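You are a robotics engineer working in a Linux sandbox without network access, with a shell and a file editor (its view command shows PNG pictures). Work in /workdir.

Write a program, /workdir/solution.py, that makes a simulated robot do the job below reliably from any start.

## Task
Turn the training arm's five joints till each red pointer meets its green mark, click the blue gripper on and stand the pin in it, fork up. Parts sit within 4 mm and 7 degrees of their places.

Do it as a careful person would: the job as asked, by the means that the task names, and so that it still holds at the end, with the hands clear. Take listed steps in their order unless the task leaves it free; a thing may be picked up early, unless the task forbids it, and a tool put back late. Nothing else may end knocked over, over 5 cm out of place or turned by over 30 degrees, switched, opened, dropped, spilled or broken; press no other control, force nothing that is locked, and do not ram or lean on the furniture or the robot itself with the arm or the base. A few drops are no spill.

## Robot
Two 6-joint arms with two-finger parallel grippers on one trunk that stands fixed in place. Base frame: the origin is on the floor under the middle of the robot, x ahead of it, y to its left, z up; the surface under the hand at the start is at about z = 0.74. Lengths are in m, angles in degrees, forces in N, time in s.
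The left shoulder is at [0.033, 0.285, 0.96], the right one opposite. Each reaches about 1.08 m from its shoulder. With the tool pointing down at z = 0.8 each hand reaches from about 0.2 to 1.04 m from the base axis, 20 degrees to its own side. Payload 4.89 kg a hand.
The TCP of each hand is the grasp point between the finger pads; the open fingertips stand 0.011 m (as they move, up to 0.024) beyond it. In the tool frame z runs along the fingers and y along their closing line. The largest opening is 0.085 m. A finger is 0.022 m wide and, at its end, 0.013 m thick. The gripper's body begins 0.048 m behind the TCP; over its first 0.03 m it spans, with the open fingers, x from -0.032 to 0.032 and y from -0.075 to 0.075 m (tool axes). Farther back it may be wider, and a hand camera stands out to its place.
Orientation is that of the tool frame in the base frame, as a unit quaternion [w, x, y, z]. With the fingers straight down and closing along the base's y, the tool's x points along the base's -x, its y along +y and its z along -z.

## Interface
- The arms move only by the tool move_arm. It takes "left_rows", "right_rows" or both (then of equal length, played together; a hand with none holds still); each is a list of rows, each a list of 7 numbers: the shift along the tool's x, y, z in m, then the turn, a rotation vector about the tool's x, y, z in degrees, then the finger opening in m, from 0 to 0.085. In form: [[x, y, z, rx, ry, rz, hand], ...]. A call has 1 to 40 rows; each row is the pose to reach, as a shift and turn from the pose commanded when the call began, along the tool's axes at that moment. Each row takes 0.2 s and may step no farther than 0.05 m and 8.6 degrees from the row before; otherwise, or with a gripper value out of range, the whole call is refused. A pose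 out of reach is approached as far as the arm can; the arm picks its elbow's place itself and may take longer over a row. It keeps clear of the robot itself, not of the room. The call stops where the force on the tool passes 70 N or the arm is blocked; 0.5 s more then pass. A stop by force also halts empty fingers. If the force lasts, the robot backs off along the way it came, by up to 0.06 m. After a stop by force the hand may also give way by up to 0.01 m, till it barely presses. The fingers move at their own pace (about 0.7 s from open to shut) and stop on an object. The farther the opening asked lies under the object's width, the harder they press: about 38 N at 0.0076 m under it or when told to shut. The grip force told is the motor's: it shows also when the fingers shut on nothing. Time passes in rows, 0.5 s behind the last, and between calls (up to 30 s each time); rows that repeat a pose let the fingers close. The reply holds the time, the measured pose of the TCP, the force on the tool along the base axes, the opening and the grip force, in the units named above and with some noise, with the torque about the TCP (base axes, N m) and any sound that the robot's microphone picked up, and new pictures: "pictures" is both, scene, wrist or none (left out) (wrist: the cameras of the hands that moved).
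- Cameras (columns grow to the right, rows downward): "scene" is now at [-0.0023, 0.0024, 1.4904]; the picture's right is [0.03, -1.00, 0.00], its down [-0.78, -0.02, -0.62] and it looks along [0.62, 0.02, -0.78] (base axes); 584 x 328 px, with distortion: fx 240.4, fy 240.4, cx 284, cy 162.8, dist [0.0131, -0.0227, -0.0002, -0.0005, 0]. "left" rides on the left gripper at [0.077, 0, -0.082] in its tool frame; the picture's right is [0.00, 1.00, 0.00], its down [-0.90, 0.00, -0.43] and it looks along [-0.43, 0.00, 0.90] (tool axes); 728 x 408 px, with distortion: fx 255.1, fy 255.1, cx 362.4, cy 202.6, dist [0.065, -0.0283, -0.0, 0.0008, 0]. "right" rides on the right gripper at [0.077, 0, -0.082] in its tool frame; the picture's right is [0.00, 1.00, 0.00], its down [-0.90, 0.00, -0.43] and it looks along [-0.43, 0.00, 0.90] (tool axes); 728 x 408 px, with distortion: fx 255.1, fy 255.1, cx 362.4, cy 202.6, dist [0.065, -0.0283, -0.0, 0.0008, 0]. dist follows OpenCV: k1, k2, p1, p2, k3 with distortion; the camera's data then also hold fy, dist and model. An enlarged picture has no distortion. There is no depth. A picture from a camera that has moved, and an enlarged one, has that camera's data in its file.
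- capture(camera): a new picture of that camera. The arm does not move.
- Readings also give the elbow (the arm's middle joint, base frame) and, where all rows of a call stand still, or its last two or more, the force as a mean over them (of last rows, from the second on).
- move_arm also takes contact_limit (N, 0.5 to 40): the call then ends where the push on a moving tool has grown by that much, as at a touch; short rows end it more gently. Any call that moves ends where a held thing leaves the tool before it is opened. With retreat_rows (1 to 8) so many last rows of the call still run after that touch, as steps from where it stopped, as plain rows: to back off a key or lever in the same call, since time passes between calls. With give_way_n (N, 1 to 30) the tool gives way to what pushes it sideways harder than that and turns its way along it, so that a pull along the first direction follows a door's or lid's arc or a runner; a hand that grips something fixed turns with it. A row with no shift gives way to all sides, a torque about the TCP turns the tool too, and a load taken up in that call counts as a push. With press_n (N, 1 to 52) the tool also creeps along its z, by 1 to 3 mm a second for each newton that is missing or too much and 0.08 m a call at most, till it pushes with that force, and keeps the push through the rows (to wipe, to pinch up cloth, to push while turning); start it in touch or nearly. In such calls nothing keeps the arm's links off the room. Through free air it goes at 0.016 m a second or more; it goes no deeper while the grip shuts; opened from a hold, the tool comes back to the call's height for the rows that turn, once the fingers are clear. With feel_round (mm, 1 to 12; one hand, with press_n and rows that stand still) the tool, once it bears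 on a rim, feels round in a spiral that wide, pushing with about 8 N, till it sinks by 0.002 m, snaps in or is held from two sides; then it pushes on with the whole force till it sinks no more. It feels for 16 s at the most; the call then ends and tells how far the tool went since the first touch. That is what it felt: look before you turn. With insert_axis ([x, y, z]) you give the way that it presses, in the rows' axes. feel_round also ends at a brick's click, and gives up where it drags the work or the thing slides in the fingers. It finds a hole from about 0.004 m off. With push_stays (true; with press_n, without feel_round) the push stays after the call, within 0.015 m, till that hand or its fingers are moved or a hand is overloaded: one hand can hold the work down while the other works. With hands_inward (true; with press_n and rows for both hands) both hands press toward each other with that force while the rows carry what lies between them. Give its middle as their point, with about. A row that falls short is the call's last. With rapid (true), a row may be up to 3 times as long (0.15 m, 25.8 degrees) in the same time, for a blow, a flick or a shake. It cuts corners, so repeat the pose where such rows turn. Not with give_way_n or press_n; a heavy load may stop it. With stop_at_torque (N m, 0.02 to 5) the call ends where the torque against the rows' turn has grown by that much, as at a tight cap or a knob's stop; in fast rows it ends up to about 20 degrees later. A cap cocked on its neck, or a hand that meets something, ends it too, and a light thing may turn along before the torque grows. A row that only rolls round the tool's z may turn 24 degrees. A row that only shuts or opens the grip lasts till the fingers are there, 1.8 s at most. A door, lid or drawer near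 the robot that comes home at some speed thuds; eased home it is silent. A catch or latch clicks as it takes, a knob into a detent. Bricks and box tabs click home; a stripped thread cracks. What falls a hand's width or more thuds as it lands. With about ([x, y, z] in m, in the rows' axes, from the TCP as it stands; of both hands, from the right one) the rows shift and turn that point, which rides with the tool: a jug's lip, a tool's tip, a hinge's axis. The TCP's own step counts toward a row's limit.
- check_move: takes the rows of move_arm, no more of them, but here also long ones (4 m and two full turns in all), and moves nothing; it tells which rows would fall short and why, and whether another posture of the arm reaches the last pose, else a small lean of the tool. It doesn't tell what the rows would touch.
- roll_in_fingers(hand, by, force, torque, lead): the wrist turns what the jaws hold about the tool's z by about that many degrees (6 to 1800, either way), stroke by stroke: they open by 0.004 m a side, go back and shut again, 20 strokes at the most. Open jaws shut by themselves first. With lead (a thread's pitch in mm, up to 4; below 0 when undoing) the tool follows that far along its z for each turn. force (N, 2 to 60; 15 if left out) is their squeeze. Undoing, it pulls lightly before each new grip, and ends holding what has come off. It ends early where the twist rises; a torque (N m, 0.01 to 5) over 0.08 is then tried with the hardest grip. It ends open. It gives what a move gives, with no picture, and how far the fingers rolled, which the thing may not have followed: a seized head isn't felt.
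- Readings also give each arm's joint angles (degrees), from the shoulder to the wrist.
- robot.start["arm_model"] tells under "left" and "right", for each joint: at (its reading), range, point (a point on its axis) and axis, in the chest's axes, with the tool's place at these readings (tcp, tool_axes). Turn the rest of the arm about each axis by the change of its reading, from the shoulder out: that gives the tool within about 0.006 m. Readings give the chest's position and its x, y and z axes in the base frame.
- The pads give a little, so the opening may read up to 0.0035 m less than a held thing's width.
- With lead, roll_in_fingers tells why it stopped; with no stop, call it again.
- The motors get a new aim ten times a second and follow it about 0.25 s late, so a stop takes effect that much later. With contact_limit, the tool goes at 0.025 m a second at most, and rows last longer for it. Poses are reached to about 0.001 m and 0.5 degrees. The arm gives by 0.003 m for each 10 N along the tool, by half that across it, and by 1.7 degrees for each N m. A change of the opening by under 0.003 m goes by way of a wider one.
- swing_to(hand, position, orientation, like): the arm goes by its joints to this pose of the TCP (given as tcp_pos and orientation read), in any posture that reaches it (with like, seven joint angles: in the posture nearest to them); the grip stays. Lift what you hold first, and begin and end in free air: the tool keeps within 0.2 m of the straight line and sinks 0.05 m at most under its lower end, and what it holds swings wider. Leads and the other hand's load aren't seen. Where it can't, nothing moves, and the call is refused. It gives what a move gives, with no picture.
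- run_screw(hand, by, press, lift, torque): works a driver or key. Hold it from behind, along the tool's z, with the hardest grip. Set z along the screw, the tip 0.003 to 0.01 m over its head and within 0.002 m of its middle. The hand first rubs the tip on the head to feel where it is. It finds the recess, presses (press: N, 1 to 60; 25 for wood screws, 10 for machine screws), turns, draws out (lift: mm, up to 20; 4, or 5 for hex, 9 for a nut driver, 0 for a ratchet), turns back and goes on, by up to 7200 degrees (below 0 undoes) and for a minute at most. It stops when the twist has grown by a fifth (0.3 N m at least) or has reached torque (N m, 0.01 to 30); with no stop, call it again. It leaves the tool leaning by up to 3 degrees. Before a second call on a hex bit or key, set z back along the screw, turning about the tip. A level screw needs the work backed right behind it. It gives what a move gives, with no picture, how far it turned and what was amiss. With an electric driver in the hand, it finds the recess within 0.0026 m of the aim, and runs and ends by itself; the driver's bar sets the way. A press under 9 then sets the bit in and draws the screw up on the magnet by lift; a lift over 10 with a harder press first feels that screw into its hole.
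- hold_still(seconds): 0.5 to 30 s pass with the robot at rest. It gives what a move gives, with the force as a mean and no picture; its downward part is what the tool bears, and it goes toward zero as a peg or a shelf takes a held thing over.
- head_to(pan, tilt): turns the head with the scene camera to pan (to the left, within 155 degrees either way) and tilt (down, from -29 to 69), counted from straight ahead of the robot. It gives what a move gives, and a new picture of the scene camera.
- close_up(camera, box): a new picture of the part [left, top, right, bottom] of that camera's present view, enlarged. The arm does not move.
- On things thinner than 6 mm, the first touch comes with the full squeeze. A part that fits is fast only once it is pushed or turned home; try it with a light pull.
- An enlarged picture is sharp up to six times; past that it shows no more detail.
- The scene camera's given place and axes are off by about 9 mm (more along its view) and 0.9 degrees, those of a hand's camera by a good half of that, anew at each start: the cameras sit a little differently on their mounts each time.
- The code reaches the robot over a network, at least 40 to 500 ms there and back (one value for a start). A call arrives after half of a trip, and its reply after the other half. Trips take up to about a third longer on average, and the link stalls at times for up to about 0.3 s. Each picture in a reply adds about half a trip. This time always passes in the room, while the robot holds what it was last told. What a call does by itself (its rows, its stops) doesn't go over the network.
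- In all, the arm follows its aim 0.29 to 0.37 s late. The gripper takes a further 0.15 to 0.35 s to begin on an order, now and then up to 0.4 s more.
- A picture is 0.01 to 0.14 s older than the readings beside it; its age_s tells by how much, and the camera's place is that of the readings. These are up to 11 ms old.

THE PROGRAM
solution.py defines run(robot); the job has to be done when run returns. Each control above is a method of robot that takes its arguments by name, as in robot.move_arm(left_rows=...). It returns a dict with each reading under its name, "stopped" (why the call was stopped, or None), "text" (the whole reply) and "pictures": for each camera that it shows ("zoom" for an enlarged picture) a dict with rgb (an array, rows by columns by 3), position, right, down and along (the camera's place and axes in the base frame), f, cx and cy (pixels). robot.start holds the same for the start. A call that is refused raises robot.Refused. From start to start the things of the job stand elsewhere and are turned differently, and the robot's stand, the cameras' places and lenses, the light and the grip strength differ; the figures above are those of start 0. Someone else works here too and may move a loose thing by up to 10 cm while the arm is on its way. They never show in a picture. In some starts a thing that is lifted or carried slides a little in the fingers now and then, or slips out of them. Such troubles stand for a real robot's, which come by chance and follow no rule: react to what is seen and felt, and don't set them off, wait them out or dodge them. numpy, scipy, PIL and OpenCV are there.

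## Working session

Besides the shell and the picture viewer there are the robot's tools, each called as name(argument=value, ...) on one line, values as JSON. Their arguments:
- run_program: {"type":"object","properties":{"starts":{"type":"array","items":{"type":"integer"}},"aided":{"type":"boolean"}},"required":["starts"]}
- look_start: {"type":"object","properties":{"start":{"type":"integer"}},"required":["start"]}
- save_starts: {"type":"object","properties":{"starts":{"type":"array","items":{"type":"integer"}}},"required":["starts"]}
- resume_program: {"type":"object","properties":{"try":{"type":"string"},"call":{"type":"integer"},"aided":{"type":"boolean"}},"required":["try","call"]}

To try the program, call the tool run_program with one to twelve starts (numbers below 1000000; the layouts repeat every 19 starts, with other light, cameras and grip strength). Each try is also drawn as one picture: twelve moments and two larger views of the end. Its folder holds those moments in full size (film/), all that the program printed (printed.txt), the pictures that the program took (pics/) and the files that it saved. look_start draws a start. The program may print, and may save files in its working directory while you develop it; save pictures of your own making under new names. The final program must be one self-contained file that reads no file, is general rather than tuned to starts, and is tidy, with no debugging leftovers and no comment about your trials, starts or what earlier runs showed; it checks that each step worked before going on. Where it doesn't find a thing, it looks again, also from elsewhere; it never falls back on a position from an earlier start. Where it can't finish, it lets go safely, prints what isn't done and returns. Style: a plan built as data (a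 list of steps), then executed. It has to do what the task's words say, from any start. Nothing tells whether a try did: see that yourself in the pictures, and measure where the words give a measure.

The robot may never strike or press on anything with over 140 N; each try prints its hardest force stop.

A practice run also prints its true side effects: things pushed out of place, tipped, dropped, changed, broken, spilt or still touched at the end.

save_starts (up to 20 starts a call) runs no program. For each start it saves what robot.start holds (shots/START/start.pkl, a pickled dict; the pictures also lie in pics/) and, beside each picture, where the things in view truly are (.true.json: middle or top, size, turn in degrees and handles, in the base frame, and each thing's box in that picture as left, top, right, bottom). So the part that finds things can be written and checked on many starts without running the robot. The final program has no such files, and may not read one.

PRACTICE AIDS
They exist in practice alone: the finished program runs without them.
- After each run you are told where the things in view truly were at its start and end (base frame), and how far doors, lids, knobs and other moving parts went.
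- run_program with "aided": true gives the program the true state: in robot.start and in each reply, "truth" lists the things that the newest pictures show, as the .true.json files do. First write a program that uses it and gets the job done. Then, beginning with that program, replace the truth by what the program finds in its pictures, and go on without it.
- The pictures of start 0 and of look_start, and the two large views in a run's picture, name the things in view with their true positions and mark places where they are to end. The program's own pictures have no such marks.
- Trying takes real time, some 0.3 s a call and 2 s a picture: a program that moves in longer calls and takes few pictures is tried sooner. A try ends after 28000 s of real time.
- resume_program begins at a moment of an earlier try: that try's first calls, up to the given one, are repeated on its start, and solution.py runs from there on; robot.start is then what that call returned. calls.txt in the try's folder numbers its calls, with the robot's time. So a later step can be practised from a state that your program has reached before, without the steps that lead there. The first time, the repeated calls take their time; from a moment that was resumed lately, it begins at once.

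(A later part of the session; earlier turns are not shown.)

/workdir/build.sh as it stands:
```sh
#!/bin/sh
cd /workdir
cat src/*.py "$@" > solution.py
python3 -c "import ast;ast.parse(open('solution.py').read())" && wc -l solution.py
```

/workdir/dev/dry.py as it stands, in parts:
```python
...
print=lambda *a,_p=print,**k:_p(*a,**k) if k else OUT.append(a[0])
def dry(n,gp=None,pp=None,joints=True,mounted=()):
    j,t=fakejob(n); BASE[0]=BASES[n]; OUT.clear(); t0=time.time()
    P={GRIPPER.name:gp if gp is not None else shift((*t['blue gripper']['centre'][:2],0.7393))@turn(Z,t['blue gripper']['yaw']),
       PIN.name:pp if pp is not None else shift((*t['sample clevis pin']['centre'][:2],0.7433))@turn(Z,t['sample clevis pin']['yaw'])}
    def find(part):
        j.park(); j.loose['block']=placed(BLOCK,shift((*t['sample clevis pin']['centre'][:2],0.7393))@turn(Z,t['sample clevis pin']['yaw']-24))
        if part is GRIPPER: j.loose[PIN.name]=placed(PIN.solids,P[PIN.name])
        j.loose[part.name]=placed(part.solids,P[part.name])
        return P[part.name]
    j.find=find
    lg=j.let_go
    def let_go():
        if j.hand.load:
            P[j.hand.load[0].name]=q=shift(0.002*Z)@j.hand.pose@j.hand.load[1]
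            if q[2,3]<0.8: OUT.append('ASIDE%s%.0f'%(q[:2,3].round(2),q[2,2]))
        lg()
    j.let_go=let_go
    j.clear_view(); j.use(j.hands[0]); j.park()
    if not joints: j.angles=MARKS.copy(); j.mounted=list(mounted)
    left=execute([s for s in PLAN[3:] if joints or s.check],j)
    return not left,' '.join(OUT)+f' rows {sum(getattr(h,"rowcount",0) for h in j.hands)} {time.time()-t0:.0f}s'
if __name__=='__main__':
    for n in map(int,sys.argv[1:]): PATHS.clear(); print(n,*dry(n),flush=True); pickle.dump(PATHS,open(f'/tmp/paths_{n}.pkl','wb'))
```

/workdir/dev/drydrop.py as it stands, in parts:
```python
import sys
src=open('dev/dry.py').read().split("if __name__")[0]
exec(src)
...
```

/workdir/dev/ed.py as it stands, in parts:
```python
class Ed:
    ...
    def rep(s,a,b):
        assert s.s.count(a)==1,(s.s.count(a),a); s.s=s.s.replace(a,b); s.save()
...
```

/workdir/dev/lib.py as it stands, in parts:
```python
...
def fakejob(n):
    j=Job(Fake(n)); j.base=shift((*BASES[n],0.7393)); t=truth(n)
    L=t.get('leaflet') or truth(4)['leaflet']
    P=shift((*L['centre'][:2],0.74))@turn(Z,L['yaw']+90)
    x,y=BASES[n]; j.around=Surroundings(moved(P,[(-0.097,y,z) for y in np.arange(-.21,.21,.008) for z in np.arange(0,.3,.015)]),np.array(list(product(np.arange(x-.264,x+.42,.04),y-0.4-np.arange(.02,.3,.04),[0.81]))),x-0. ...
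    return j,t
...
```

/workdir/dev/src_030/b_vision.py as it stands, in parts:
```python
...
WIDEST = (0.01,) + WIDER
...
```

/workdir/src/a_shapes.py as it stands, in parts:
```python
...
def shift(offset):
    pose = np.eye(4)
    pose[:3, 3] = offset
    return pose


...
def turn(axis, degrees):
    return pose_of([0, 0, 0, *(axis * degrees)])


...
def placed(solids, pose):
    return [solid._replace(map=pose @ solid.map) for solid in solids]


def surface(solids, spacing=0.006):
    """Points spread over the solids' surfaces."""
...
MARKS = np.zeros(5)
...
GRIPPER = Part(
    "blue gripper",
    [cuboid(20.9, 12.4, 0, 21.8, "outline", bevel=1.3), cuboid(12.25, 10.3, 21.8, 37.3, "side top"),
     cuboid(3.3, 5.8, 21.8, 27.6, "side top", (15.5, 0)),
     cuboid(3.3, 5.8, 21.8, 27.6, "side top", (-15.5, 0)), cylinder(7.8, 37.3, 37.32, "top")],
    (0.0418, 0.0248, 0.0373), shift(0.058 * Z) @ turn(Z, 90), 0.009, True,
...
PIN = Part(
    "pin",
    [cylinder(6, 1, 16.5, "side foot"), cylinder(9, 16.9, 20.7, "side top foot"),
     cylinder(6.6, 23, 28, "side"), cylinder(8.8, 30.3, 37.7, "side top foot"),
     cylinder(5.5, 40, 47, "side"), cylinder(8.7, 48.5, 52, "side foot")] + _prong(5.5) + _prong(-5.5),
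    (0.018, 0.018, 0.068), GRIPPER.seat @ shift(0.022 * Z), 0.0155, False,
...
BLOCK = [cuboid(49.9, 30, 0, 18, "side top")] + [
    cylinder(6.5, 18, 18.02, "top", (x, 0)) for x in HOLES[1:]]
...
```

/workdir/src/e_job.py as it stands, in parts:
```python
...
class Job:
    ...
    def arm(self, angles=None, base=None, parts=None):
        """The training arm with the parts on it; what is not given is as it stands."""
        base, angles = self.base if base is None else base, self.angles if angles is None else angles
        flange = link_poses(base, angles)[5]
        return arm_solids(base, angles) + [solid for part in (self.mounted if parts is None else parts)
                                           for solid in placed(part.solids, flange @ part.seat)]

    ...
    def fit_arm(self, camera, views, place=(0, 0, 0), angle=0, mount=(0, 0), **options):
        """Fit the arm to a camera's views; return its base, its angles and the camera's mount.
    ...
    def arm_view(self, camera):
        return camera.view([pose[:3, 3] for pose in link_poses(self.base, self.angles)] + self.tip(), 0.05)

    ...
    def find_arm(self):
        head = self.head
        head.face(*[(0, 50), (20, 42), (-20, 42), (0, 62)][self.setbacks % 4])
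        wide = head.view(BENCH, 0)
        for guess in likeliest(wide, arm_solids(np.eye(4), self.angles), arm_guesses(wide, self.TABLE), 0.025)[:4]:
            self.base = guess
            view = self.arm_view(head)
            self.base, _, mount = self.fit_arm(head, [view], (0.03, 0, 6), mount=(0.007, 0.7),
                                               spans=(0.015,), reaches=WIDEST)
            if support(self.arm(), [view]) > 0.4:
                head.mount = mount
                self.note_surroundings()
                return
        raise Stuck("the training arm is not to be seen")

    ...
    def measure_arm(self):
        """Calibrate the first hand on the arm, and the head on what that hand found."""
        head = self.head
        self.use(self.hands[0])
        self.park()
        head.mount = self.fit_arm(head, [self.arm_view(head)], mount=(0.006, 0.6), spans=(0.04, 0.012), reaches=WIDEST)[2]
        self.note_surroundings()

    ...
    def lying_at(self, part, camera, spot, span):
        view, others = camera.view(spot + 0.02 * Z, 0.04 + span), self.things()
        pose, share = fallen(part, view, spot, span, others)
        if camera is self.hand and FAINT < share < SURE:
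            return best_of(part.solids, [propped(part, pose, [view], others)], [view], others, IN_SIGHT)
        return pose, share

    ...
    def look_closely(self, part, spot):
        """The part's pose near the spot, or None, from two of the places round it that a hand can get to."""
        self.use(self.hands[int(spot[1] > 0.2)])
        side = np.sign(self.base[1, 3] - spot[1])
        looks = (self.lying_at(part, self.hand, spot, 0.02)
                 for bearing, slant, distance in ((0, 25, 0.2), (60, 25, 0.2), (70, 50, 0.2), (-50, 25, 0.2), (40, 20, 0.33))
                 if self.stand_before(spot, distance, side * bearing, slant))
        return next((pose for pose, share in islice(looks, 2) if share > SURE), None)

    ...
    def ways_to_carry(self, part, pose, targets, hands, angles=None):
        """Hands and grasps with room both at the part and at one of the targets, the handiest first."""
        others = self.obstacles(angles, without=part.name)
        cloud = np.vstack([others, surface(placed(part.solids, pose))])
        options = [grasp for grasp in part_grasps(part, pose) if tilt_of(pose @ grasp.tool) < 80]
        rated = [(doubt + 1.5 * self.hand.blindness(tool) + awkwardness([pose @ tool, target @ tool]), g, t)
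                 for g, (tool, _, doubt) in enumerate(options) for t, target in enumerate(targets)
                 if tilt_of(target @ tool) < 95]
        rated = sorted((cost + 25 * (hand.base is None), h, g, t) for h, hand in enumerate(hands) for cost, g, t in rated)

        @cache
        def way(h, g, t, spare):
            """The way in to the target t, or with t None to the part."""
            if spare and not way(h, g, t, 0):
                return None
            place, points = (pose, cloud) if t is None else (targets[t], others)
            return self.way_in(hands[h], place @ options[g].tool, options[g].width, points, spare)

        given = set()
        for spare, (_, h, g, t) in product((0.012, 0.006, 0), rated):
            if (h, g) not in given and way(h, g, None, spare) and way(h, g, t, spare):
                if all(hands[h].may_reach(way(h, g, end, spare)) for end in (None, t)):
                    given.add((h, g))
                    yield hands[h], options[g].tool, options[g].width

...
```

```bash
cd /workdir && export OMP_NUM_THREADS=1 && cat > dev/drymove.py <<'EOF'
import sys
src=open('dev/dry.py').read().split("if __name__")[0]
src=src.replace("j.loose['block']=placed(BLOCK,shift((*t['sample clevis pin']['centre'][:2],0.7393))","j.loose['block']=placed(BLOCK,shift((*(BL[0] if BL else t['sample clevis pin']['centre'][:2]),0.7393))")
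BL=[]
exec(src)
MOST_SETBACKS=2
def move(seed):
    rng=np.random.default_rng(seed); n=seed%19; part=(GRIPPER,GRIPPER,PIN)[seed//19%3]; BL.clear()
    j,t=fakejob(n); j.angles=MARKS.copy()
    k=t['sample clevis pin' if part is PIN else 'blue gripper']; a=np.array(k['centre'][:2])
    cloud=np.vstack([surface(j.arm()),j.around.walls]+([surface(placed(BLOCK,shift((*t['sample clevis pin']['centre'][:2],0.7393))@turn(Z,t['sample clevis pin']['yaw']-24)))] if part is GRIPPER else []))
    while True:
        b=rng.uniform(0,6.3); p=a+rng.uniform(0.05,0.1)*np.array([np.cos(b),np.sin(b)])
        pose=shift((*p,0.7393))@turn(Z,k['yaw']+rng.uniform(-8,8))
        s=surface(placed(part.solids,pose) if part is GRIPPER else placed(BLOCK,pose@turn(Z,-24)),0.01)
        if norm(s[:,None]-cloud[cloud[:,2]<0.8],axis=2).min()>0.01 and p[0]>j.around.near+0.04: break
    if seed==5: pose=shift((0.4896,-0.2245,0.7393))@turn(Z,-6)
    if part is PIN: BL.append(p)
    r=dry(n,joints=False,**(dict(pp=shift(0.004*Z)@pose,mounted=[GRIPPER]) if part is PIN else dict(gp=pose)))
    odd=not r[0] or 'While' in r[1] or 'ASIDE' in r[1]
    print(seed,n,part.name,(pose[:2,3]-j.base[:2,3]).round(2),r[0],r[1][:330] if odd else 'ok '+r[1][-4:],flush=True)
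for s in sys.argv[1:]: move(int(s))
EOF
./build.sh; (seq 0 113 | xargs -P 2 -n 4 python3 dev/drymove.py > /tmp/move.txt 2>&1 &) ; sleep 570; wc -l /tmp/move.txt; grep -v ' ok ' /tmp/move.txt | cut -c1-380
```

```text
1844 solution.py
64 /tmp/move.txt
29 10 blue gripper [ 0.09 -0.13] True r8/24 r15/25 ASIDE[ 0.48 -0.35]1 r8/24 r0/25 [41 rows, 9 high, z0.25 x-0.21] >0| r0/18 [14 rows, 11 high, z0.29 x-0.12] >0| rows 636 101s
25 6 blue gripper [-0.13  0.09] True r8/24 l15/42 [40 rows, 25 high, z0.27 x-0.13] ASIDE[ 0.36 -0.35]1 r8/24 l15/25 [57 rows, 10 high, z0.25 x-0.21] >15| r0/18 [14 rows, 11 high, z0.29 x-0.12] >0| rows 821 115s
```

```bash
cd /workdir && for i in $(seq 56); do pgrep -f drymove >/dev/null || break; sleep 10; done; wc -l /tmp/move.txt; grep -v ' ok ' /tmp/move.txt | tail -n +3 | cut -c1-380; grep '^5 ' /tmp/move.txt
```

```text
114 /tmp/move.txt
5 5 blue gripper [ 0.03 -0.11] True ok  67s
```

```bash
cd /workdir && awk 'length>120{print FILENAME":"FNR": "length}' src/*.py; python3 -m pyflakes solution.py 2>&1 | head; python3 - <<'EOF'
import ast,re
s=open('/workdir/solution.py').read(); t=ast.parse(s)
names=set()
for n in ast.walk(t):
    if isinstance(n,(ast.FunctionDef,ast.ClassDef)): names.add(n.name)
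    if isinstance(n,ast.Name) and isinstance(n.ctx,ast.Store): names.add(n.id)
    if isinstance(n,ast.Attribute) and isinstance(n.ctx,ast.Store): names.add(n.attr)
    if isinstance(n,ast.alias): names.add(n.asname or n.name)
    if isinstance(n,ast.arg): names.add(n.arg)
print([n for n in names if len(re.findall(r'\b'+re.escape(n)+r'\b',s))<2])
EOF
grep -n '#' solution.py | grep -v '# ---' | cut -c1-130 | head -50
```

```text
src/e_job.py:251: 122
src/e_job.py:508: 125
src/e_job.py:588: 122
python3.13: No module named pyflakes
['run']
92:# A solid is the unit cylinder or cube under an affine map. `edges` names those that show well:
93:# "side", "top", "foot" and, only where they stand against the background, "outline".
94:# "arch" keeps only those on a cylinder's -x half. `bevel` is the radius to which a cuboid's edges are rounded.
143:# The training arm from the base plate outwards; x of a link runs along its hinge.
157:# Joint angles count from where the pointer meets its mark. The leaflet's first picture
158:# serves as the first guess at them.
176:# How a thing is gripped: its widths across x and y (0 where it is not), the height above which
177:# the fingertips stay, the leans of the tool from its z, and how far the tips reach past that axis.
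185:    size: tuple        # of the box round it, which stands on its origin
186:    seat: np.ndarray   # its place on the flange
187:    depth: float       # how far it sinks into that
190:    rests: list        # the ways it can lie on a table, the usual one first
214:# Where the training arm is gripped: a link, a frame on that, and the grip in that frame.
222:STROKES = (65, 65, 65, 65, 100)   # the most that each joint is turned with one grip
242:# The gripper's body, its stem, the hand camera and the plug opposite.
612:FAINT, FAIR, SURE = 0.28, 0.48, 0.6   # shares of a thing's edges that show
613:IN_SIGHT = 0.5                        # the share of a part's edges that should not be hidden
737:        self.base = None   # the training arm's base plate as this camera places it, once calibrated
790:        self.load = None      # (part, its pose in the tool's frame)
791:        self.dead_ends = []   # tool poses to which no way was found since the last grip
805:    # kinematics
895:    # motion
974:    # looking
1005:    STAND_OFF = 0.06   # where a straight approach begins
1006:    PLAY = 0.016       # how much wider than a thing the fingers open
1007:    ON_MARK = 3.0      # degrees
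1008:    STAYS = (0.0004, 0.0004, 0.1)   # how well the base plate's place repeats from one view to the next
1016:        self.unread = 0     # how many joints, from the turret on, may have moved since they were read
1017:        self.views = []     # those of the last reading
1021:        self.before = None  # a wide view of the bench while the pin stood in its block, and that pin
1022:        self.setbacks = 0   # of the step in hand
1024:    # what stands where
1048:    # getting about
1166:    # measuring the training arm
1296:    # gripping
1348:    # turning the joints
1430:    # finding the loose things
1555:    # carrying a part
1685:    # mounting a part
1767:    # setbacks
1791:# check tells whether the step holds; one without is done once its action has gone through.
1792:# A step is carried out up to `runs` times; the work goes on without one that is not `needed`.
```

```bash
cd /workdir && sed -n '251p;508p;588p' src/e_job.py && python3 - <<'EOF'
exec(open('/workdir/dev/ed.py').read())
e=Ed('src/e_job.py')
e.rep('''        head.mount = self.fit_arm(head, [self.arm_view(head)], mount=(0.006, 0.6), spans=(0.04, 0.012), reaches=WIDEST)[2]
''','''        view = self.arm_view(head)
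        head.mount = self.fit_arm(head, [view], mount=(0.006, 0.6), spans=(0.04, 0.012), reaches=WIDEST)[2]
''')
e.rep('''        looks = (self.lying_at(part, self.hand, spot, 0.02)
                 for bearing, slant, distance in ((0, 25, 0.2), (60, 25, 0.2), (70, 50, 0.2), (-50, 25, 0.2), (40, 20, 0.33))
''','''        places = (0.2, 0, 25), (0.2, 60, 25), (0.2, 70, 50), (0.2, -50, 25), (0.33, 40, 20)
        looks = (self.lying_at(part, self.hand, spot, 0.02) for distance, bearing, slant in places
''')
e.rep('''        rated = sorted((cost + 25 * (hand.base is None), h, g, t) for h, hand in enumerate(hands) for cost, g, t in rated)
''','''        rated = sorted((cost + 25 * (hand.base is None), h, g, t)
                       for h, hand in enumerate(hands) for cost, g, t in rated)
''')
EOF
awk 'length>120{print FILENAME":"FNR": "length}' src/*.py; ./build.sh dev/hook.py; cp -r src dev/src_034
```

```text
        head.mount = self.fit_arm(head, [self.arm_view(head)], mount=(0.006, 0.6), spans=(0.04, 0.012), reaches=WIDEST)[2]
                 for bearing, slant, distance in ((0, 25, 0.2), (60, 25, 0.2), (70, 50, 0.2), (-50, 25, 0.2), (40, 20, 0.33))
        rated = sorted((cost + 25 * (hand.base is None), h, g, t) for h, hand in enumerate(hands) for cost, g, t in rated)
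1993 solution.py
```

run_program(starts=[100,101,102,103,104,105,106,107,108,109,110,111], aided=false)

```text
start 100: the program ran to its end; ended at 572 s after 372 calls; force stops 0; side effects: none; picture: runs/034_start100/film.png
truly, at the start (base frame, m): sample clevis pin middle [0.303, 0.033, 0.778], turned -40.0 degrees; blue gripper middle [0.413, -0.237, 0.759], turned -4.0 degrees; training arm wrist middle [0.49, 0.096, 0.875], turned to 120.0 degrees (shut 120.0, open 0.0); training arm flange middle [0.517, 0.122, 0.854], turned to 90.0 degrees (shut 90.0, open 0.0); training arm forearm middle [0.477, 0.028, 0.908], turned to -60.0 degrees (shut -60.0, open 0.0); training arm upper link middle [0.447, -0.059, 0.888], turned to 60.0 degrees (shut 60.0, open 0.0); leaflet middle [0.642, -0.393, 0.873], turned -103.0 degrees; training arm turret middle [0.454, -0.109, 0.807], turned to -45.0 degrees (shut -45.0, open 0.0); black pin block middle [0.303, 0.033, 0.749], turned -64.0 degrees
truly, at the end (base frame, m): sample clevis pin middle [0.334, -0.066, 0.992], turned 90.0 degrees; blue gripper middle [0.335, -0.066, 0.955], turned 92.0 degrees
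truly, parts that move: training arm wrist turns from 120 (shut) to 0 (open) degrees: 120 at the start, -0.3 to 120.2 on the way, 0.1 at the end; training arm flange turns from 90 (shut) to 0 (open) degrees: 90 at the start, 0.2 to 90.4 on the way, 0.2 at the end; training arm forearm turns from -60 (shut) to 0 (open) degrees: -60 at the start, -60 to 0.7 on the way, 0.7 at the end; training arm upper link turns from 60 (shut) to 0 (open) degrees: 60 at the start, -0.4 to 60.1 on the way, -0.2 at the end; training arm turret turns from -45 (shut) to 0 (open) degrees: -45 at the start, -45 to 1.3 on the way, 0.2 at the end
While trying to click the blue gripper on: the blue gripper slid in the fingers.
Done: the pointers are on their marks, the gripper is on and the pin stands in it.

start 101: the program ran to its end; ended at 676 s after 475 calls; force stops 0; side effects: none; picture: runs/034_start101/film.png
truly, at the start (base frame, m): sample clevis pin middle [0.424, 0.096, 0.778], turned -61.0 degrees; blue gripper middle [0.3, -0.067, 0.759], turned 54.0 degrees; training arm wrist middle [0.49, 0.096, 0.875], turned to 120.0 degrees (shut 120.0, open 0.0); training arm forearm middle [0.477, 0.028, 0.908], turned to -60.0 degrees (shut -60.0, open 0.0); training arm flange middle [0.517, 0.122, 0.854], turned to 90.0 degrees (shut 90.0, open 0.0); training arm upper link middle [0.447, -0.059, 0.888], turned to 60.0 degrees (shut 60.0, open 0.0); leaflet middle [0.596, -0.343, 0.873], turned -108.0 degrees; black pin block middle [0.424, 0.096, 0.749], turned -85.0 degrees; training arm turret middle [0.454, -0.109, 0.807], turned to -45.0 degrees (shut -45.0, open 0.0)
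truly, at the end (base frame, m): sample clevis pin middle [0.335, -0.065, 0.993], turned -92.0 degrees; blue gripper middle [0.335, -0.065, 0.955], turned -90.0 degrees; gold cover disc middle [0.325, 0.6, 0.744], turned -90.0 degrees
truly, parts that move: training arm wrist turns from 120 (shut) to 0 (open) degrees: 120 at the start, -0.3 to 120.2 on the way, 0.4 at the end; training arm forearm turns from -60 (shut) to 0 (open) degrees: -60 at the start, -60 to 0.5 on the way, 0.4 at the end; training arm flange turns from 90 (shut) to 0 (open) degrees: 90 at the start, 0 to 90.5 on the way, -0 at the end; training arm upper link turns from 60 (shut) to 0 (open) degrees: 60 at the start, -0.5 to 60 on the way, -0.1 at the end; training arm turret turns from -45 (shut) to 0 (open) degrees: -45 at the start, -45 to 1.1 on the way, -0.1 at the end
While trying to click the blue gripper on: the blue gripper is no longer where it was.
Done: the pointers are on their marks, the gripper is on and the pin stands in it.

start 102: the program ran to its end; ended at 559 s after 326 calls; force stops 0; side effects: none; picture: runs/034_start102/film.png
truly, at the start (base frame, m): sample clevis pin middle [0.35, 0.236, 0.778], turned -93.0 degrees; blue gripper middle [0.339, -0.167, 0.759], turned 23.0 degrees; training arm upper link middle [0.497, -0.009, 0.888], turned to 60.0 degrees (shut 60.0, open 0.0); leaflet middle [0.66, -0.25, 0.873], turned -100.0 degrees; training arm turret middle [0.504, -0.059, 0.807], turned to -45.0 degrees (shut -45.0, open 0.0); training arm wrist middle [0.54, 0.146, 0.875], turned to 120.0 degrees (shut 120.0, open 0.0); training arm flange middle [0.567, 0.171, 0.854], turned to 90.0 degrees (shut 90.0, open 0.0); training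 arm forearm middle [0.527, 0.078, 0.908], turned to -60.0 degrees (shut -60.0, open 0.0); black pin block middle [0.35, 0.236, 0.749], turned -117.0 degrees
truly, at the end (base frame, m): sample clevis pin middle [0.384, -0.016, 0.992], turned -90.0 degrees; blue gripper middle [0.385, -0.016, 0.955], turned -90.0 degrees; gold cover disc middle [0.375, 0.65, 0.744], turned -90.0 degrees
truly, parts that move: training arm upper link turns from 60 (shut) to 0 (open) degrees: 60 at the start, -0.4 to 60.2 on the way, -0.2 at the end; training arm turret turns from -45 (shut) to 0 (open) degrees: -45 at the start, -45.1 to 0.9 on the way, -0.1 at the end; training arm wrist turns from 120 (shut) to 0 (open) degrees: 120 at the start, 0.1 to 120.2 on the way, 0.1 at the end; training arm flange turns from 90 (shut) to 0 (open) degrees: 90 at the start, 0 to 90.1 on the way, 0 at the end; training arm forearm turns from -60 (shut) to 0 (open) degrees: -60 at the start, -60.1 to 0.5 on the way, 0.5 at the end
Done: the pointers are on their marks, the gripper is on and the pin stands in it.

start 103: the program ran to its end; ended at 567 s after 373 calls; force stops 0; side effects: none; picture: runs/034_start103/film.png
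truly, at the start (base frame, m): sample clevis pin middle [0.877, 0.128, 0.778], turned -59.0 degrees; blue gripper middle [0.706, -0.317, 0.759], turned -41.0 degrees; training arm upper link middle [0.797, -0.109, 0.888], turned to 60.0 degrees (shut 60.0, open 0.0); training arm turret middle [0.804, -0.159, 0.807], turned to -45.0 degrees (shut -45.0, open 0.0); training arm forearm middle [0.827, -0.022, 0.908], turned to -60.0 degrees (shut -60.0, open 0.0)
truly, at the end (base frame, m): sample clevis pin middle [0.685, -0.115, 0.991], turned -89.0 degrees; blue gripper middle [0.685, -0.116, 0.954], turned -90.0 degrees
truly, parts that move: training arm upper link turns from 60 (shut) to 0 (open) degrees: 60 at the start, -0.3 to 60.3 on the way, -0 at the end; training arm turret turns from -45 (shut) to 0 (open) degrees: -45 at the start, -45.1 to 1.5 on the way, -0 at the end; training arm forearm turns from -60 (shut) to 0 (open) degrees: -60 at the start, -60 to 1.1 on the way, 1.1 at the end; training arm wrist turns from 120 (shut) to 0 (open) degrees: 120 at the start, -0.5 to 120.2 on the way, -0.1 at the end; training arm flange turns from 90 (shut) to 0 (open) degrees: 90 at the start, -0 to 90.5 on the way, 0.1 at the end
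Done: the pointers are on their marks, the gripper is on and the pin stands in it.

start 104: the program ran to its end; ended at 567 s after 394 calls; force stops 0; side effects: arm gripper on the floor; picture: runs/034_start104/film.png
truly, at the start (base frame, m): sample clevis pin middle [0.707, 0.158, 0.778], turned -101.0 degrees; blue gripper middle [0.54, -0.197, 0.759], turned 86.0 degrees; leaflet middle [0.829, -0.283, 0.873], turned -108.0 degrees; training arm forearm middle [0.677, 0.128, 0.908], turned to -60.0 degrees (shut -60.0, open 0.0); training arm wrist middle [0.69, 0.196, 0.875], turned to 120.0 degrees (shut 120.0, open 0.0); training arm upper link middle [0.647, 0.041, 0.888], turned to 60.0 degrees (shut 60.0, open 0.0); training arm flange middle [0.717, 0.222, 0.854], turned to 90.0 degrees (shut 90.0, open 0.0); training arm turret middle [0.654, -0.009, 0.807], turned to -45.0 degrees (shut -45.0, open 0.0); black pin block middle [0.707, 0.158, 0.749], turned -125.0 degrees
truly, at the end (base frame, m): sample clevis pin middle [0.707, 0.158, 0.778], turned -101.0 degrees; blue gripper middle [0.298, -0.079, 0.012], turned 65.0 degrees
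truly, parts that move: training arm forearm turns from -60 (shut) to 0 (open) degrees: -60 at the start, -60.6 to 0.3 on the way, 0.3 at the end; training arm wrist turns from 120 (shut) to 0 (open) degrees: 120 at the start, -0.2 to 120.2 on the way, -0.1 at the end; training arm upper link turns from 60 (shut) to 0 (open) degrees: 60 at the start, -0.4 to 60.5 on the way, -0.3 at the end; training arm flange turns from 90 (shut) to 0 (open) degrees: 90 at the start, -0.4 to 90 on the way, 0.1 at the end; training arm turret turns from -45 (shut) to 0 (open) degrees: -45 at the start, -45.2 to 1.2 on the way, 0.2 at the end
While trying to click the blue gripper on: the blue gripper slipped out of the fingers.
While trying to click the blue gripper on: the blue gripper is not to be seen.
While trying to click the blue gripper on: the blue gripper is not to be seen.
While trying to click the blue gripper on: the blue gripper is not to be seen.
Not done: click the blue gripper on; stand the pin in the gripper.

start 105: the program ran to its end; ended at 626 s after 349 calls; force stops 0; side effects: none; picture: runs/034_start105/film.png
truly, at the start (base frame, m): sample clevis pin middle [0.527, 0.072, 0.778], turned -50.0 degrees; blue gripper middle [0.52, -0.268, 0.759], turned 174.0 degrees; training arm forearm middle [0.527, 0.028, 0.908], turned to -60.0 degrees (shut -60.0, open 0.0); training arm wrist middle [0.54, 0.096, 0.875], turned to 120.0 degrees (shut 120.0, open 0.0); training arm flange middle [0.567, 0.121, 0.854], turned to 90.0 degrees (shut 90.0, open 0.0); training arm upper link middle [0.497, -0.059, 0.888], turned to 60.0 degrees (shut 60.0, open 0.0); black pin block middle [0.527, 0.072, 0.749], turned -74.0 degrees;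 training arm turret middle [0.504, -0.109, 0.807], turned to -45.0 degrees (shut -45.0, open 0.0); leaflet middle [0.747, -0.276, 0.873], turned -90.0 degrees
truly, at the end (base frame, m): sample clevis pin middle [0.385, -0.067, 0.992], turned -91.0 degrees; blue gripper middle [0.385, -0.067, 0.955], turned 90.0 degrees; gold cover disc middle [0.375, 0.6, 0.744], turned -90.0 degrees
truly, parts that move: training arm forearm turns from -60 (shut) to 0 (open) degrees: -60 at the start, -60 to 0.5 on the way, 0.5 at the end; training arm wrist turns from 120 (shut) to 0 (open) degrees: 120 at the start, -0.3 to 120.2 on the way, -0.3 at the end; training arm flange turns from 90 (shut) to 0 (open) degrees: 90 at the start, -0.1 to 90.8 on the way, -0 at the end; training arm upper link turns from 60 (shut) to 0 (open) degrees: 60 at the start, -0.6 to 60.1 on the way, -0.2 at the end; training arm turret turns from -45 (shut) to 0 (open) degrees: -45 at the start, -45.1 to 0.9 on the way, 0.1 at the end
Done: the pointers are on their marks, the gripper is on and the pin stands in it.

start 106: the program ran to its end; ended at 548 s after 339 calls; force stops 0; side effects: none; picture: runs/034_start106/film.png
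truly, at the start (base frame, m): sample clevis pin middle [0.479, 0.203, 0.778], turned -67.0 degrees; blue gripper middle [0.4, -0.267, 0.759], turned 147.0 degrees; training arm forearm middle [0.527, 0.078, 0.908], turned to -60.0 degrees (shut -60.0, open 0.0); training arm wrist middle [0.54, 0.146, 0.875], turned to 120.0 degrees (shut 120.0, open 0.0); training arm flange middle [0.567, 0.171, 0.854], turned to 90.0 degrees (shut 90.0, open 0.0); leaflet middle [0.682, -0.327, 0.873], turned -93.0 degrees; training arm upper link middle [0.497, -0.009, 0.888], turned to 60.0 degrees (shut 60.0, open 0.0); black pin block middle [0.479, 0.203, 0.749], turned -91.0 degrees; training arm turret middle [0.504, -0.059, 0.807], turned to -45.0 degrees (shut -45.0, open 0.0)
truly, at the end (base frame, m): sample clevis pin middle [0.385, -0.016, 0.993], turned -89.0 degrees; blue gripper middle [0.385, -0.016, 0.955], turned -90.0 degrees; gold cover disc middle [0.375, 0.65, 0.744], turned -90.0 degrees
truly, parts that move: training arm forearm turns from -60 (shut) to 0 (open) degrees: -60 at the start, -60 to 0.7 on the way, 0.4 at the end; training arm wrist turns from 120 (shut) to 0 (open) degrees: 120 at the start, -0.3 to 120.2 on the way, 0 at the end; training arm flange turns from 90 (shut) to 0 (open) degrees: 90 at the start, 0 to 90 on the way, 0 at the end; training arm upper link turns from 60 (shut) to 0 (open) degrees: 60 at the start, -0.2 to 60 on the way, -0.1 at the end; training arm turret turns from -45 (shut) to 0 (open) degrees: -45 at the start, -45 to 1.1 on the way, 0 at the end
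Done: the pointers are on their marks, the gripper is on and the pin stands in it.

start 107: the program ran to its end; ended at 646 s after 367 calls; force stops 0; side effects: none; picture: runs/034_start107/film.png
truly, at the start (base frame, m): sample clevis pin middle [0.631, 0.044, 0.778], turned -80.0 degrees; blue gripper middle [0.523, -0.309, 0.759], turned 55.0 degrees; training arm forearm middle [0.577, 0.028, 0.908], turned to -60.0 degrees (shut -60.0, open 0.0); training arm wrist middle [0.59, 0.096, 0.875], turned to 120.0 degrees (shut 120.0, open 0.0); training arm flange middle [0.617, 0.121, 0.854], turned to 90.0 degrees (shut 90.0, open 0.0); training arm upper link middle [0.547, -0.059, 0.888], turned to 60.0 degrees (shut 60.0, open 0.0); black pin block middle [0.631, 0.044, 0.749], turned -104.0 degrees; training arm turret middle [0.554, -0.109, 0.807], turned to -45.0 degrees (shut -45.0, open 0.0); leaflet middle [0.744, -0.271, 0.873], turned -107.0 degrees
truly, at the end (base frame, m): sample clevis pin middle [0.435, -0.065, 0.992], turned -88.0 degrees; blue gripper middle [0.435, -0.066, 0.955], turned -89.0 degrees; gold cover disc middle [0.425, 0.6, 0.744], turned -90.0 degrees
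truly, parts that move: training arm forearm turns from -60 (shut) to 0 (open) degrees: -60 at the start, -60 to 0.7 on the way, 0.7 at the end; training arm wrist turns from 120 (shut) to 0 (open) degrees: 120 at the start, -0.2 to 120.2 on the way, 0.3 at the end; training arm flange turns from 90 (shut) to 0 (open) degrees: 90 at the start, 0 to 90.6 on the way, 0 at the end; training arm upper link turns from 60 (shut) to 0 (open) degrees: 60 at the start, -0.2 to 60.3 on the way, 0 at the end; training arm turret turns from -45 (shut) to 0 (open) degrees: -45 at the start, -45.1 to 1.1 on the way, 0.2 at the end
Done: the pointers are on their marks, the gripper is on and the pin stands in it.

start 108: the program ran to its end; ended at 723 s after 391 calls; force stops 0; side effects: none; picture: runs/034_start108/film.png
truly, at the start (base frame, m): sample clevis pin middle [0.441, 0.218, 0.778], turned -53.0 degrees; blue gripper middle [0.454, -0.16, 0.759], turned -91.0 degrees; training arm flange middle [0.617, 0.171, 0.854], turned to 90.0 degrees (shut 90.0, open 0.0); training arm wrist middle [0.59, 0.146, 0.875], turned to 120.0 degrees (shut 120.0, open 0.0); training arm forearm middle [0.577, 0.078, 0.908], turned to -60.0 degrees (shut -60.0, open 0.0); leaflet middle [0.769, -0.247, 0.873], turned -92.0 degrees; training arm upper link middle [0.547, -0.009, 0.888], turned to 60.0 degrees (shut 60.0, open 0.0); training arm turret middle [0.554, -0.059, 0.807], turned to -45.0 degrees (shut -45.0, open 0.0); black pin block middle [0.441, 0.218, 0.749], turned -77.0 degrees
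truly, at the end (base frame, m): sample clevis pin middle [0.435, -0.016, 0.993], turned -89.0 degrees; blue gripper middle [0.435, -0.017, 0.955], turned 90.0 degrees; gold cover disc middle [0.425, 0.65, 0.744], turned -90.0 degrees
truly, parts that move: training arm flange turns from 90 (shut) to 0 (open) degrees: 90 at the start, -0.1 to 90.5 on the way, 0 at the end; training arm wrist turns from 120 (shut) to 0 (open) degrees: 120 at the start, -0.1 to 120.2 on the way, 0.1 at the end; training arm forearm turns from -60 (shut) to 0 (open) degrees: -60 at the start, -60 to 0.4 on the way, 0.4 at the end; training arm upper link turns from 60 (shut) to 0 (open) degrees: 60 at the start, -0.5 to 60.1 on the way, -0.2 at the end; training arm turret turns from -45 (shut) to 0 (open) degrees: -45 at the start, -45.2 to 1 on the way, 0.1 at the end
Done: the pointers are on their marks, the gripper is on and the pin stands in it.

start 109: the program ran to its end; ended at 588 s after 348 calls; force stops 0; side effects: none; picture: runs/034_start109/film.png
truly, at the start (base frame, m): sample clevis pin middle [0.631, 0.195, 0.778], turned -89.0 degrees; blue gripper middle [0.518, -0.14, 0.759], turned 4.0 degrees; training arm wrist middle [0.64, 0.196, 0.875], turned to 120.0 degrees (shut 120.0, open 0.0); training arm forearm middle [0.627, 0.128, 0.908], turned to -60.0 degrees (shut -60.0, open 0.0); training arm flange middle [0.667, 0.221, 0.854], turned to 90.0 degrees (shut 90.0, open 0.0); training arm upper link middle [0.597, 0.041, 0.888], turned to 60.0 degrees (shut 60.0, open 0.0); black pin block middle [0.631, 0.195, 0.749], turned -113.0 degrees; training arm turret middle [0.604, -0.009, 0.807], turned to -45.0 degrees (shut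 -45.0, open 0.0); leaflet middle [0.835, -0.289, 0.873], turned -95.0 degrees
truly, at the end (base frame, m): sample clevis pin middle [0.485, 0.033, 0.992], turned -89.0 degrees; blue gripper middle [0.485, 0.033, 0.955], turned -90.0 degrees
truly, parts that move: training arm wrist turns from 120 (shut) to 0 (open) degrees: 120 at the start, 0 to 120.2 on the way, -0 at the end; training arm forearm turns from -60 (shut) to 0 (open) degrees: -60 at the start, -60 to 0.5 on the way, 0.5 at the end; training arm flange turns from 90 (shut) to 0 (open) degrees: 90 at the start, 0 to 90.1 on the way, 0 at the end; training arm upper link turns from 60 (shut) to 0 (open) degrees: 60 at the start, -0.4 to 60.2 on the way, -0.2 at the end; training arm turret turns from -45 (shut) to 0 (open) degrees: -45 at the start, -45.3 to 1.2 on the way, 0.1 at the end
Done: the pointers are on their marks, the gripper is on and the pin stands in it.

start 110: the program ran to its end; ended at 516 s after 359 calls; force stops 0; side effects: none; picture: runs/034_start110/film.png
truly, at the start (base frame, m): sample clevis pin middle [0.469, 0.021, 0.778], turned -68.0 degrees; blue gripper middle [0.373, -0.151, 0.759], turned -69.0 degrees; training arm wrist middle [0.59, 0.046, 0.875], turned to 120.0 degrees (shut 120.0, open 0.0); training arm flange middle [0.617, 0.072, 0.854], turned to 90.0 degrees (shut 90.0, open 0.0); training arm forearm middle [0.577, -0.022, 0.908], turned to -60.0 degrees (shut -60.0, open 0.0); training arm upper link middle [0.547, -0.109, 0.888], turned to 60.0 degrees (shut 60.0, open 0.0); black pin block middle [0.469, 0.021, 0.749], turned -92.0 degrees; leaflet middle [0.796, -0.395, 0.873], turned -88.0 degrees; training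 arm turret middle [0.554, -0.159, 0.807], turned to -45.0 degrees (shut -45.0, open 0.0)
truly, at the end (base frame, m): sample clevis pin middle [0.434, -0.117, 0.993], turned -89.0 degrees; blue gripper middle [0.435, -0.117, 0.955], turned -90.0 degrees; gold cover disc middle [0.425, 0.55, 0.744], turned -90.0 degrees
truly, parts that move: training arm wrist turns from 120 (shut) to 0 (open) degrees: 120 at the start, -0.3 to 120.2 on the way, -0.3 at the end; training arm flange turns from 90 (shut) to 0 (open) degrees: 90 at the start, 0 to 90 on the way, 0 at the end; training arm forearm turns from -60 (shut) to 0 (open) degrees: -60 at the start, -60 to 0.4 on the way, 0.4 at the end; training arm upper link turns from 60 (shut) to 0 (open) degrees: 60 at the start, -0.3 to 60.1 on the way, -0.2 at the end; training arm turret turns from -45 (shut) to 0 (open) degrees: -45 at the start, -45.3 to 1 on the way, 0.1 at the end
Done: the pointers are on their marks, the gripper is on and the pin stands in it.

start 111: the program ran to its end; ended at 480 s after 327 calls; force stops 0; side effects: none; picture: runs/034_start111/film.png
truly, at the start (base frame, m): sample clevis pin middle [0.566, 0.211, 0.778], turned -42.0 degrees; blue gripper middle [0.371, -0.135, 0.759], turned 110.0 degrees; training arm upper link middle [0.547, -0.009, 0.888], turned to 60.0 degrees (shut 60.0, open 0.0); training arm flange middle [0.617, 0.171, 0.854], turned to 90.0 degrees (shut 90.0, open 0.0); training arm wrist middle [0.59, 0.146, 0.875], turned to 120.0 degrees (shut 120.0, open 0.0); training arm turret middle [0.554, -0.059, 0.807], turned to -45.0 degrees (shut -45.0, open 0.0); training arm forearm middle [0.577, 0.078, 0.908], turned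 to -60.0 degrees (shut -60.0, open 0.0); leaflet middle [0.734, -0.22, 0.873], turned -111.0 degrees; black pin block middle [0.566, 0.211, 0.749], turned -66.0 degrees
truly, at the end (base frame, m): sample clevis pin middle [0.434, -0.018, 0.993], turned -89.0 degrees; blue gripper middle [0.435, -0.017, 0.955], turned 91.0 degrees; gold cover disc middle [0.425, 0.65, 0.744], turned -90.0 degrees
truly, parts that move: training arm upper link turns from 60 (shut) to 0 (open) degrees: 60 at the start, -0.5 to 60.1 on the way, -0.3 at the end; training arm flange turns from 90 (shut) to 0 (open) degrees: 90 at the start, -0.4 to 90.5 on the way, -0.2 at the end; training arm wrist turns from 120 (shut) to 0 (open) degrees: 120 at the start, -0.2 to 120.2 on the way, -0 at the end; training arm turret turns from -45 (shut) to 0 (open) degrees: -45 at the start, -45.2 to 1.2 on the way, 0.5 at the end; training arm forearm turns from -60 (shut) to 0 (open) degrees: -60 at the start, -60 to 0.5 on the way, 0.4 at the end
Done: the pointers are on their marks, the gripper is on and the pin stands in it.
```

```bash
cd /workdir; grep -E '^(==|FOUND|again|PRINT|grip|   S|SET|route|calib|   missed|   heard)' runs/034_start104/log.txt | sed -n '/click the/,$p' | cut -c1-220 | head -14; echo; for d in runs/034_*; do echo "$d $(grep -h '^route' $d/log.txt | cut -c7-80 | tr '\n' '|')"; done; echo; grep -h 'held thing left' -A1 runs/02[7]_*/log.txt runs/03[0134]_*/log.txt | grep SHORT | cut -c1-130
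```

```text
== 17 click the blue gripper on t 314.3 cpu 25 call 198
FOUND blue gripper [ 542.6 -198.4  758. ] axis [0. 0. 1.] true None t 322.1
again [ 540.7 -198.   758. ] axis [0. 0. 1.]
grip right tilt 0 w 0.042 0.0421 F [ 0.2 -0.1  0.5] [ 10.  28. 119. 147.  90.  14.]
route right 19 rows 9 high; top 0.25, to edge 0.05, length 0.39
   STOPPED stopped in row 16 (right hand): the held thing left the tool; the commanded pose is now the measured one [-0.2 -0.3  0.5]
   heard ['heard: thud']
   SHORT right 19 [ 534.88   32.01  993.4     0.56 -180.     -0.2 ] [ 479.    -26.1   953.5     0.72 -180.     -0.  ] [ 29.8  14.8 101.8 116.5  90.   29.3] t: 358.5 | left_tcp_pos: [0.358, 0.5493, 1.1689] | left_orientat
PRINT While trying to click the blue gripper on: the blue gripper slipped out of the fingers.
== 18 read the joints t 363.1 cpu 31 call 229
== 19 click the blue gripper on t 369.0 cpu 33 call 236
PRINT While trying to click the blue gripper on: the blue gripper is not to be seen.
== 20 read the joints t 418.2 cpu 40 call 278
== 21 click the blue gripper on t 425.7 cpu 42 call 284

runs/034_start100 right 50 rows 36 high; top 0.34, to edge 0.14, length 1.06|left 54 rows 10 high; top 0.29, to edge 0.12, length 0.52|
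runs/034_start101 right 11 rows 0 high; top 0.05, to edge 0.12, length 0.23|right 33 rows 30 high; top 0.25, to edge 0.08, length 0.43|right 14 rows 11 high; top 0.29, to edge 0.14, length 0.32|
runs/034_start102 right 39 rows 10 high; top 0.25, to edge 0.05, length 0.34|right 20 rows 11 high; top 0.29, to edge 0.12, length 0.38|
runs/034_start103 right 19 rows 9 high; top 0.25, to edge 0.10, length 0.35|left 23 rows 10 high; top 0.30, to edge 0.15, length 0.47|
runs/034_start104 right 19 rows 9 high; top 0.25, to edge 0.05, length 0.39|
runs/034_start105 right 37 rows 30 high; top 0.26, to edge 0.14, length 0.72|right 13 rows 10 high; top 0.30, to edge 0.14, length 0.34|
runs/034_start106 right 41 rows 9 high; top 0.25, to edge 0.06, length 0.47|right 15 rows 12 high; top 0.29, to edge 0.14, length 0.34|
runs/034_start107 right 47 rows 9 high; top 0.25, to edge 0.05, length 0.48|left 18 rows 11 high; top 0.29, to edge 0.14, length 0.38|
runs/034_start108 right 57 rows 52 high; top 0.25, to edge 0.09, length 0.48|right 14 rows 11 high; top 0.29, to edge 0.14, length 0.33|
runs/034_start109 right 46 rows 9 high; top 0.25, to edge 0.08, length 0.60|right 14 rows 11 high; top 0.29, to edge 0.14, length 0.34|
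runs/034_start110 left 12 rows 9 high; top 0.25, to edge 0.09, length 0.24|left 16 rows 12 high; top 0.30, to edge 0.14, length 0.30|
runs/034_start111 right 13 rows 9 high; top 0.25, to edge 0.09, length 0.25|right 15 rows 11 high; top 0.29, to edge 0.14, length 0.36|

   SHORT right 15 [ 484.37  -66.81 1045.86    0.29  180.     -0.13] [624.3   98.6  945.3  -62.57 164.61   1.06] [ 32.6  38.2  68.7
   SHORT right 47 [ 435.24  -18.4   994.63 -119.09  119.32   15.8 ] [ 351.   -103.6   814.1  -114.64  124.89   15.72] [ 21.2   9.4
   SHORT right 31 [ 470.92  -30.68  933.79 -127.34 -127.2    -0.03] [ 510.2  -147.9   806.8    48.7   173.05   -0.36] [ 16.6  22.4
   SHORT right 34 [ 535.43   34.5   994.1  -127.15 -127.31   -0.11] [450.6  -49.8  820.6  127.2  127.2    0.18] [ 29.1  22.  116.1
   SHORT right 10 [ 412.33 -246.21  795.68 -114.91  123.25   15.02] [ 412.7  -245.4   794.9  -114.6   123.26   15.11] [ -3.7   9. 
   SHORT right 26 [ 355.18  -65.35  987.24    0.82 -105.      0.43] [470.5  125.1  799.8   -7.19 179.27  -9.34] [ 43.5  40.5  86.6
   SHORT right 32 [ 453.08  -26.82 1043.09 -141.82   31.14   82.17] [ 446.6   140.8   842.4    92.38 -108.49  -25.98] [ 37.9  53.1
   SHORT right 69 [ 483.53  140.06  797.77 -173.86   -0.     46.59] [349.7   67.6  823.8   -8.57 150.54   2.34] [ 54.6  27.3 122.4
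   SHORT right 10 [ 494.21 -258.51  799.1   -88.77  141.39   11.8 ] [ 493.6  -258.1   798.9   -88.73  141.44   11.62] [ -4.1  15.6
```

```bash
cd /workdir; ls; wc -l src/*.py; cat build.sh; diff -r src dev/src_034 && echo same
```

```text
build.sh
dev
pics
runs
shots
solution.py
src
start0
tab.py
  293 src/a_shapes.py
  235 src/b_vision.py
  199 src/c_find.py
  262 src/d_hand.py
  857 src/e_job.py
 1846 total
#!/bin/sh
cd /workdir
cat src/*.py "$@" > solution.py
python3 -c "import ast;ast.parse(open('solution.py').read())" && wc -l solution.py
same
```

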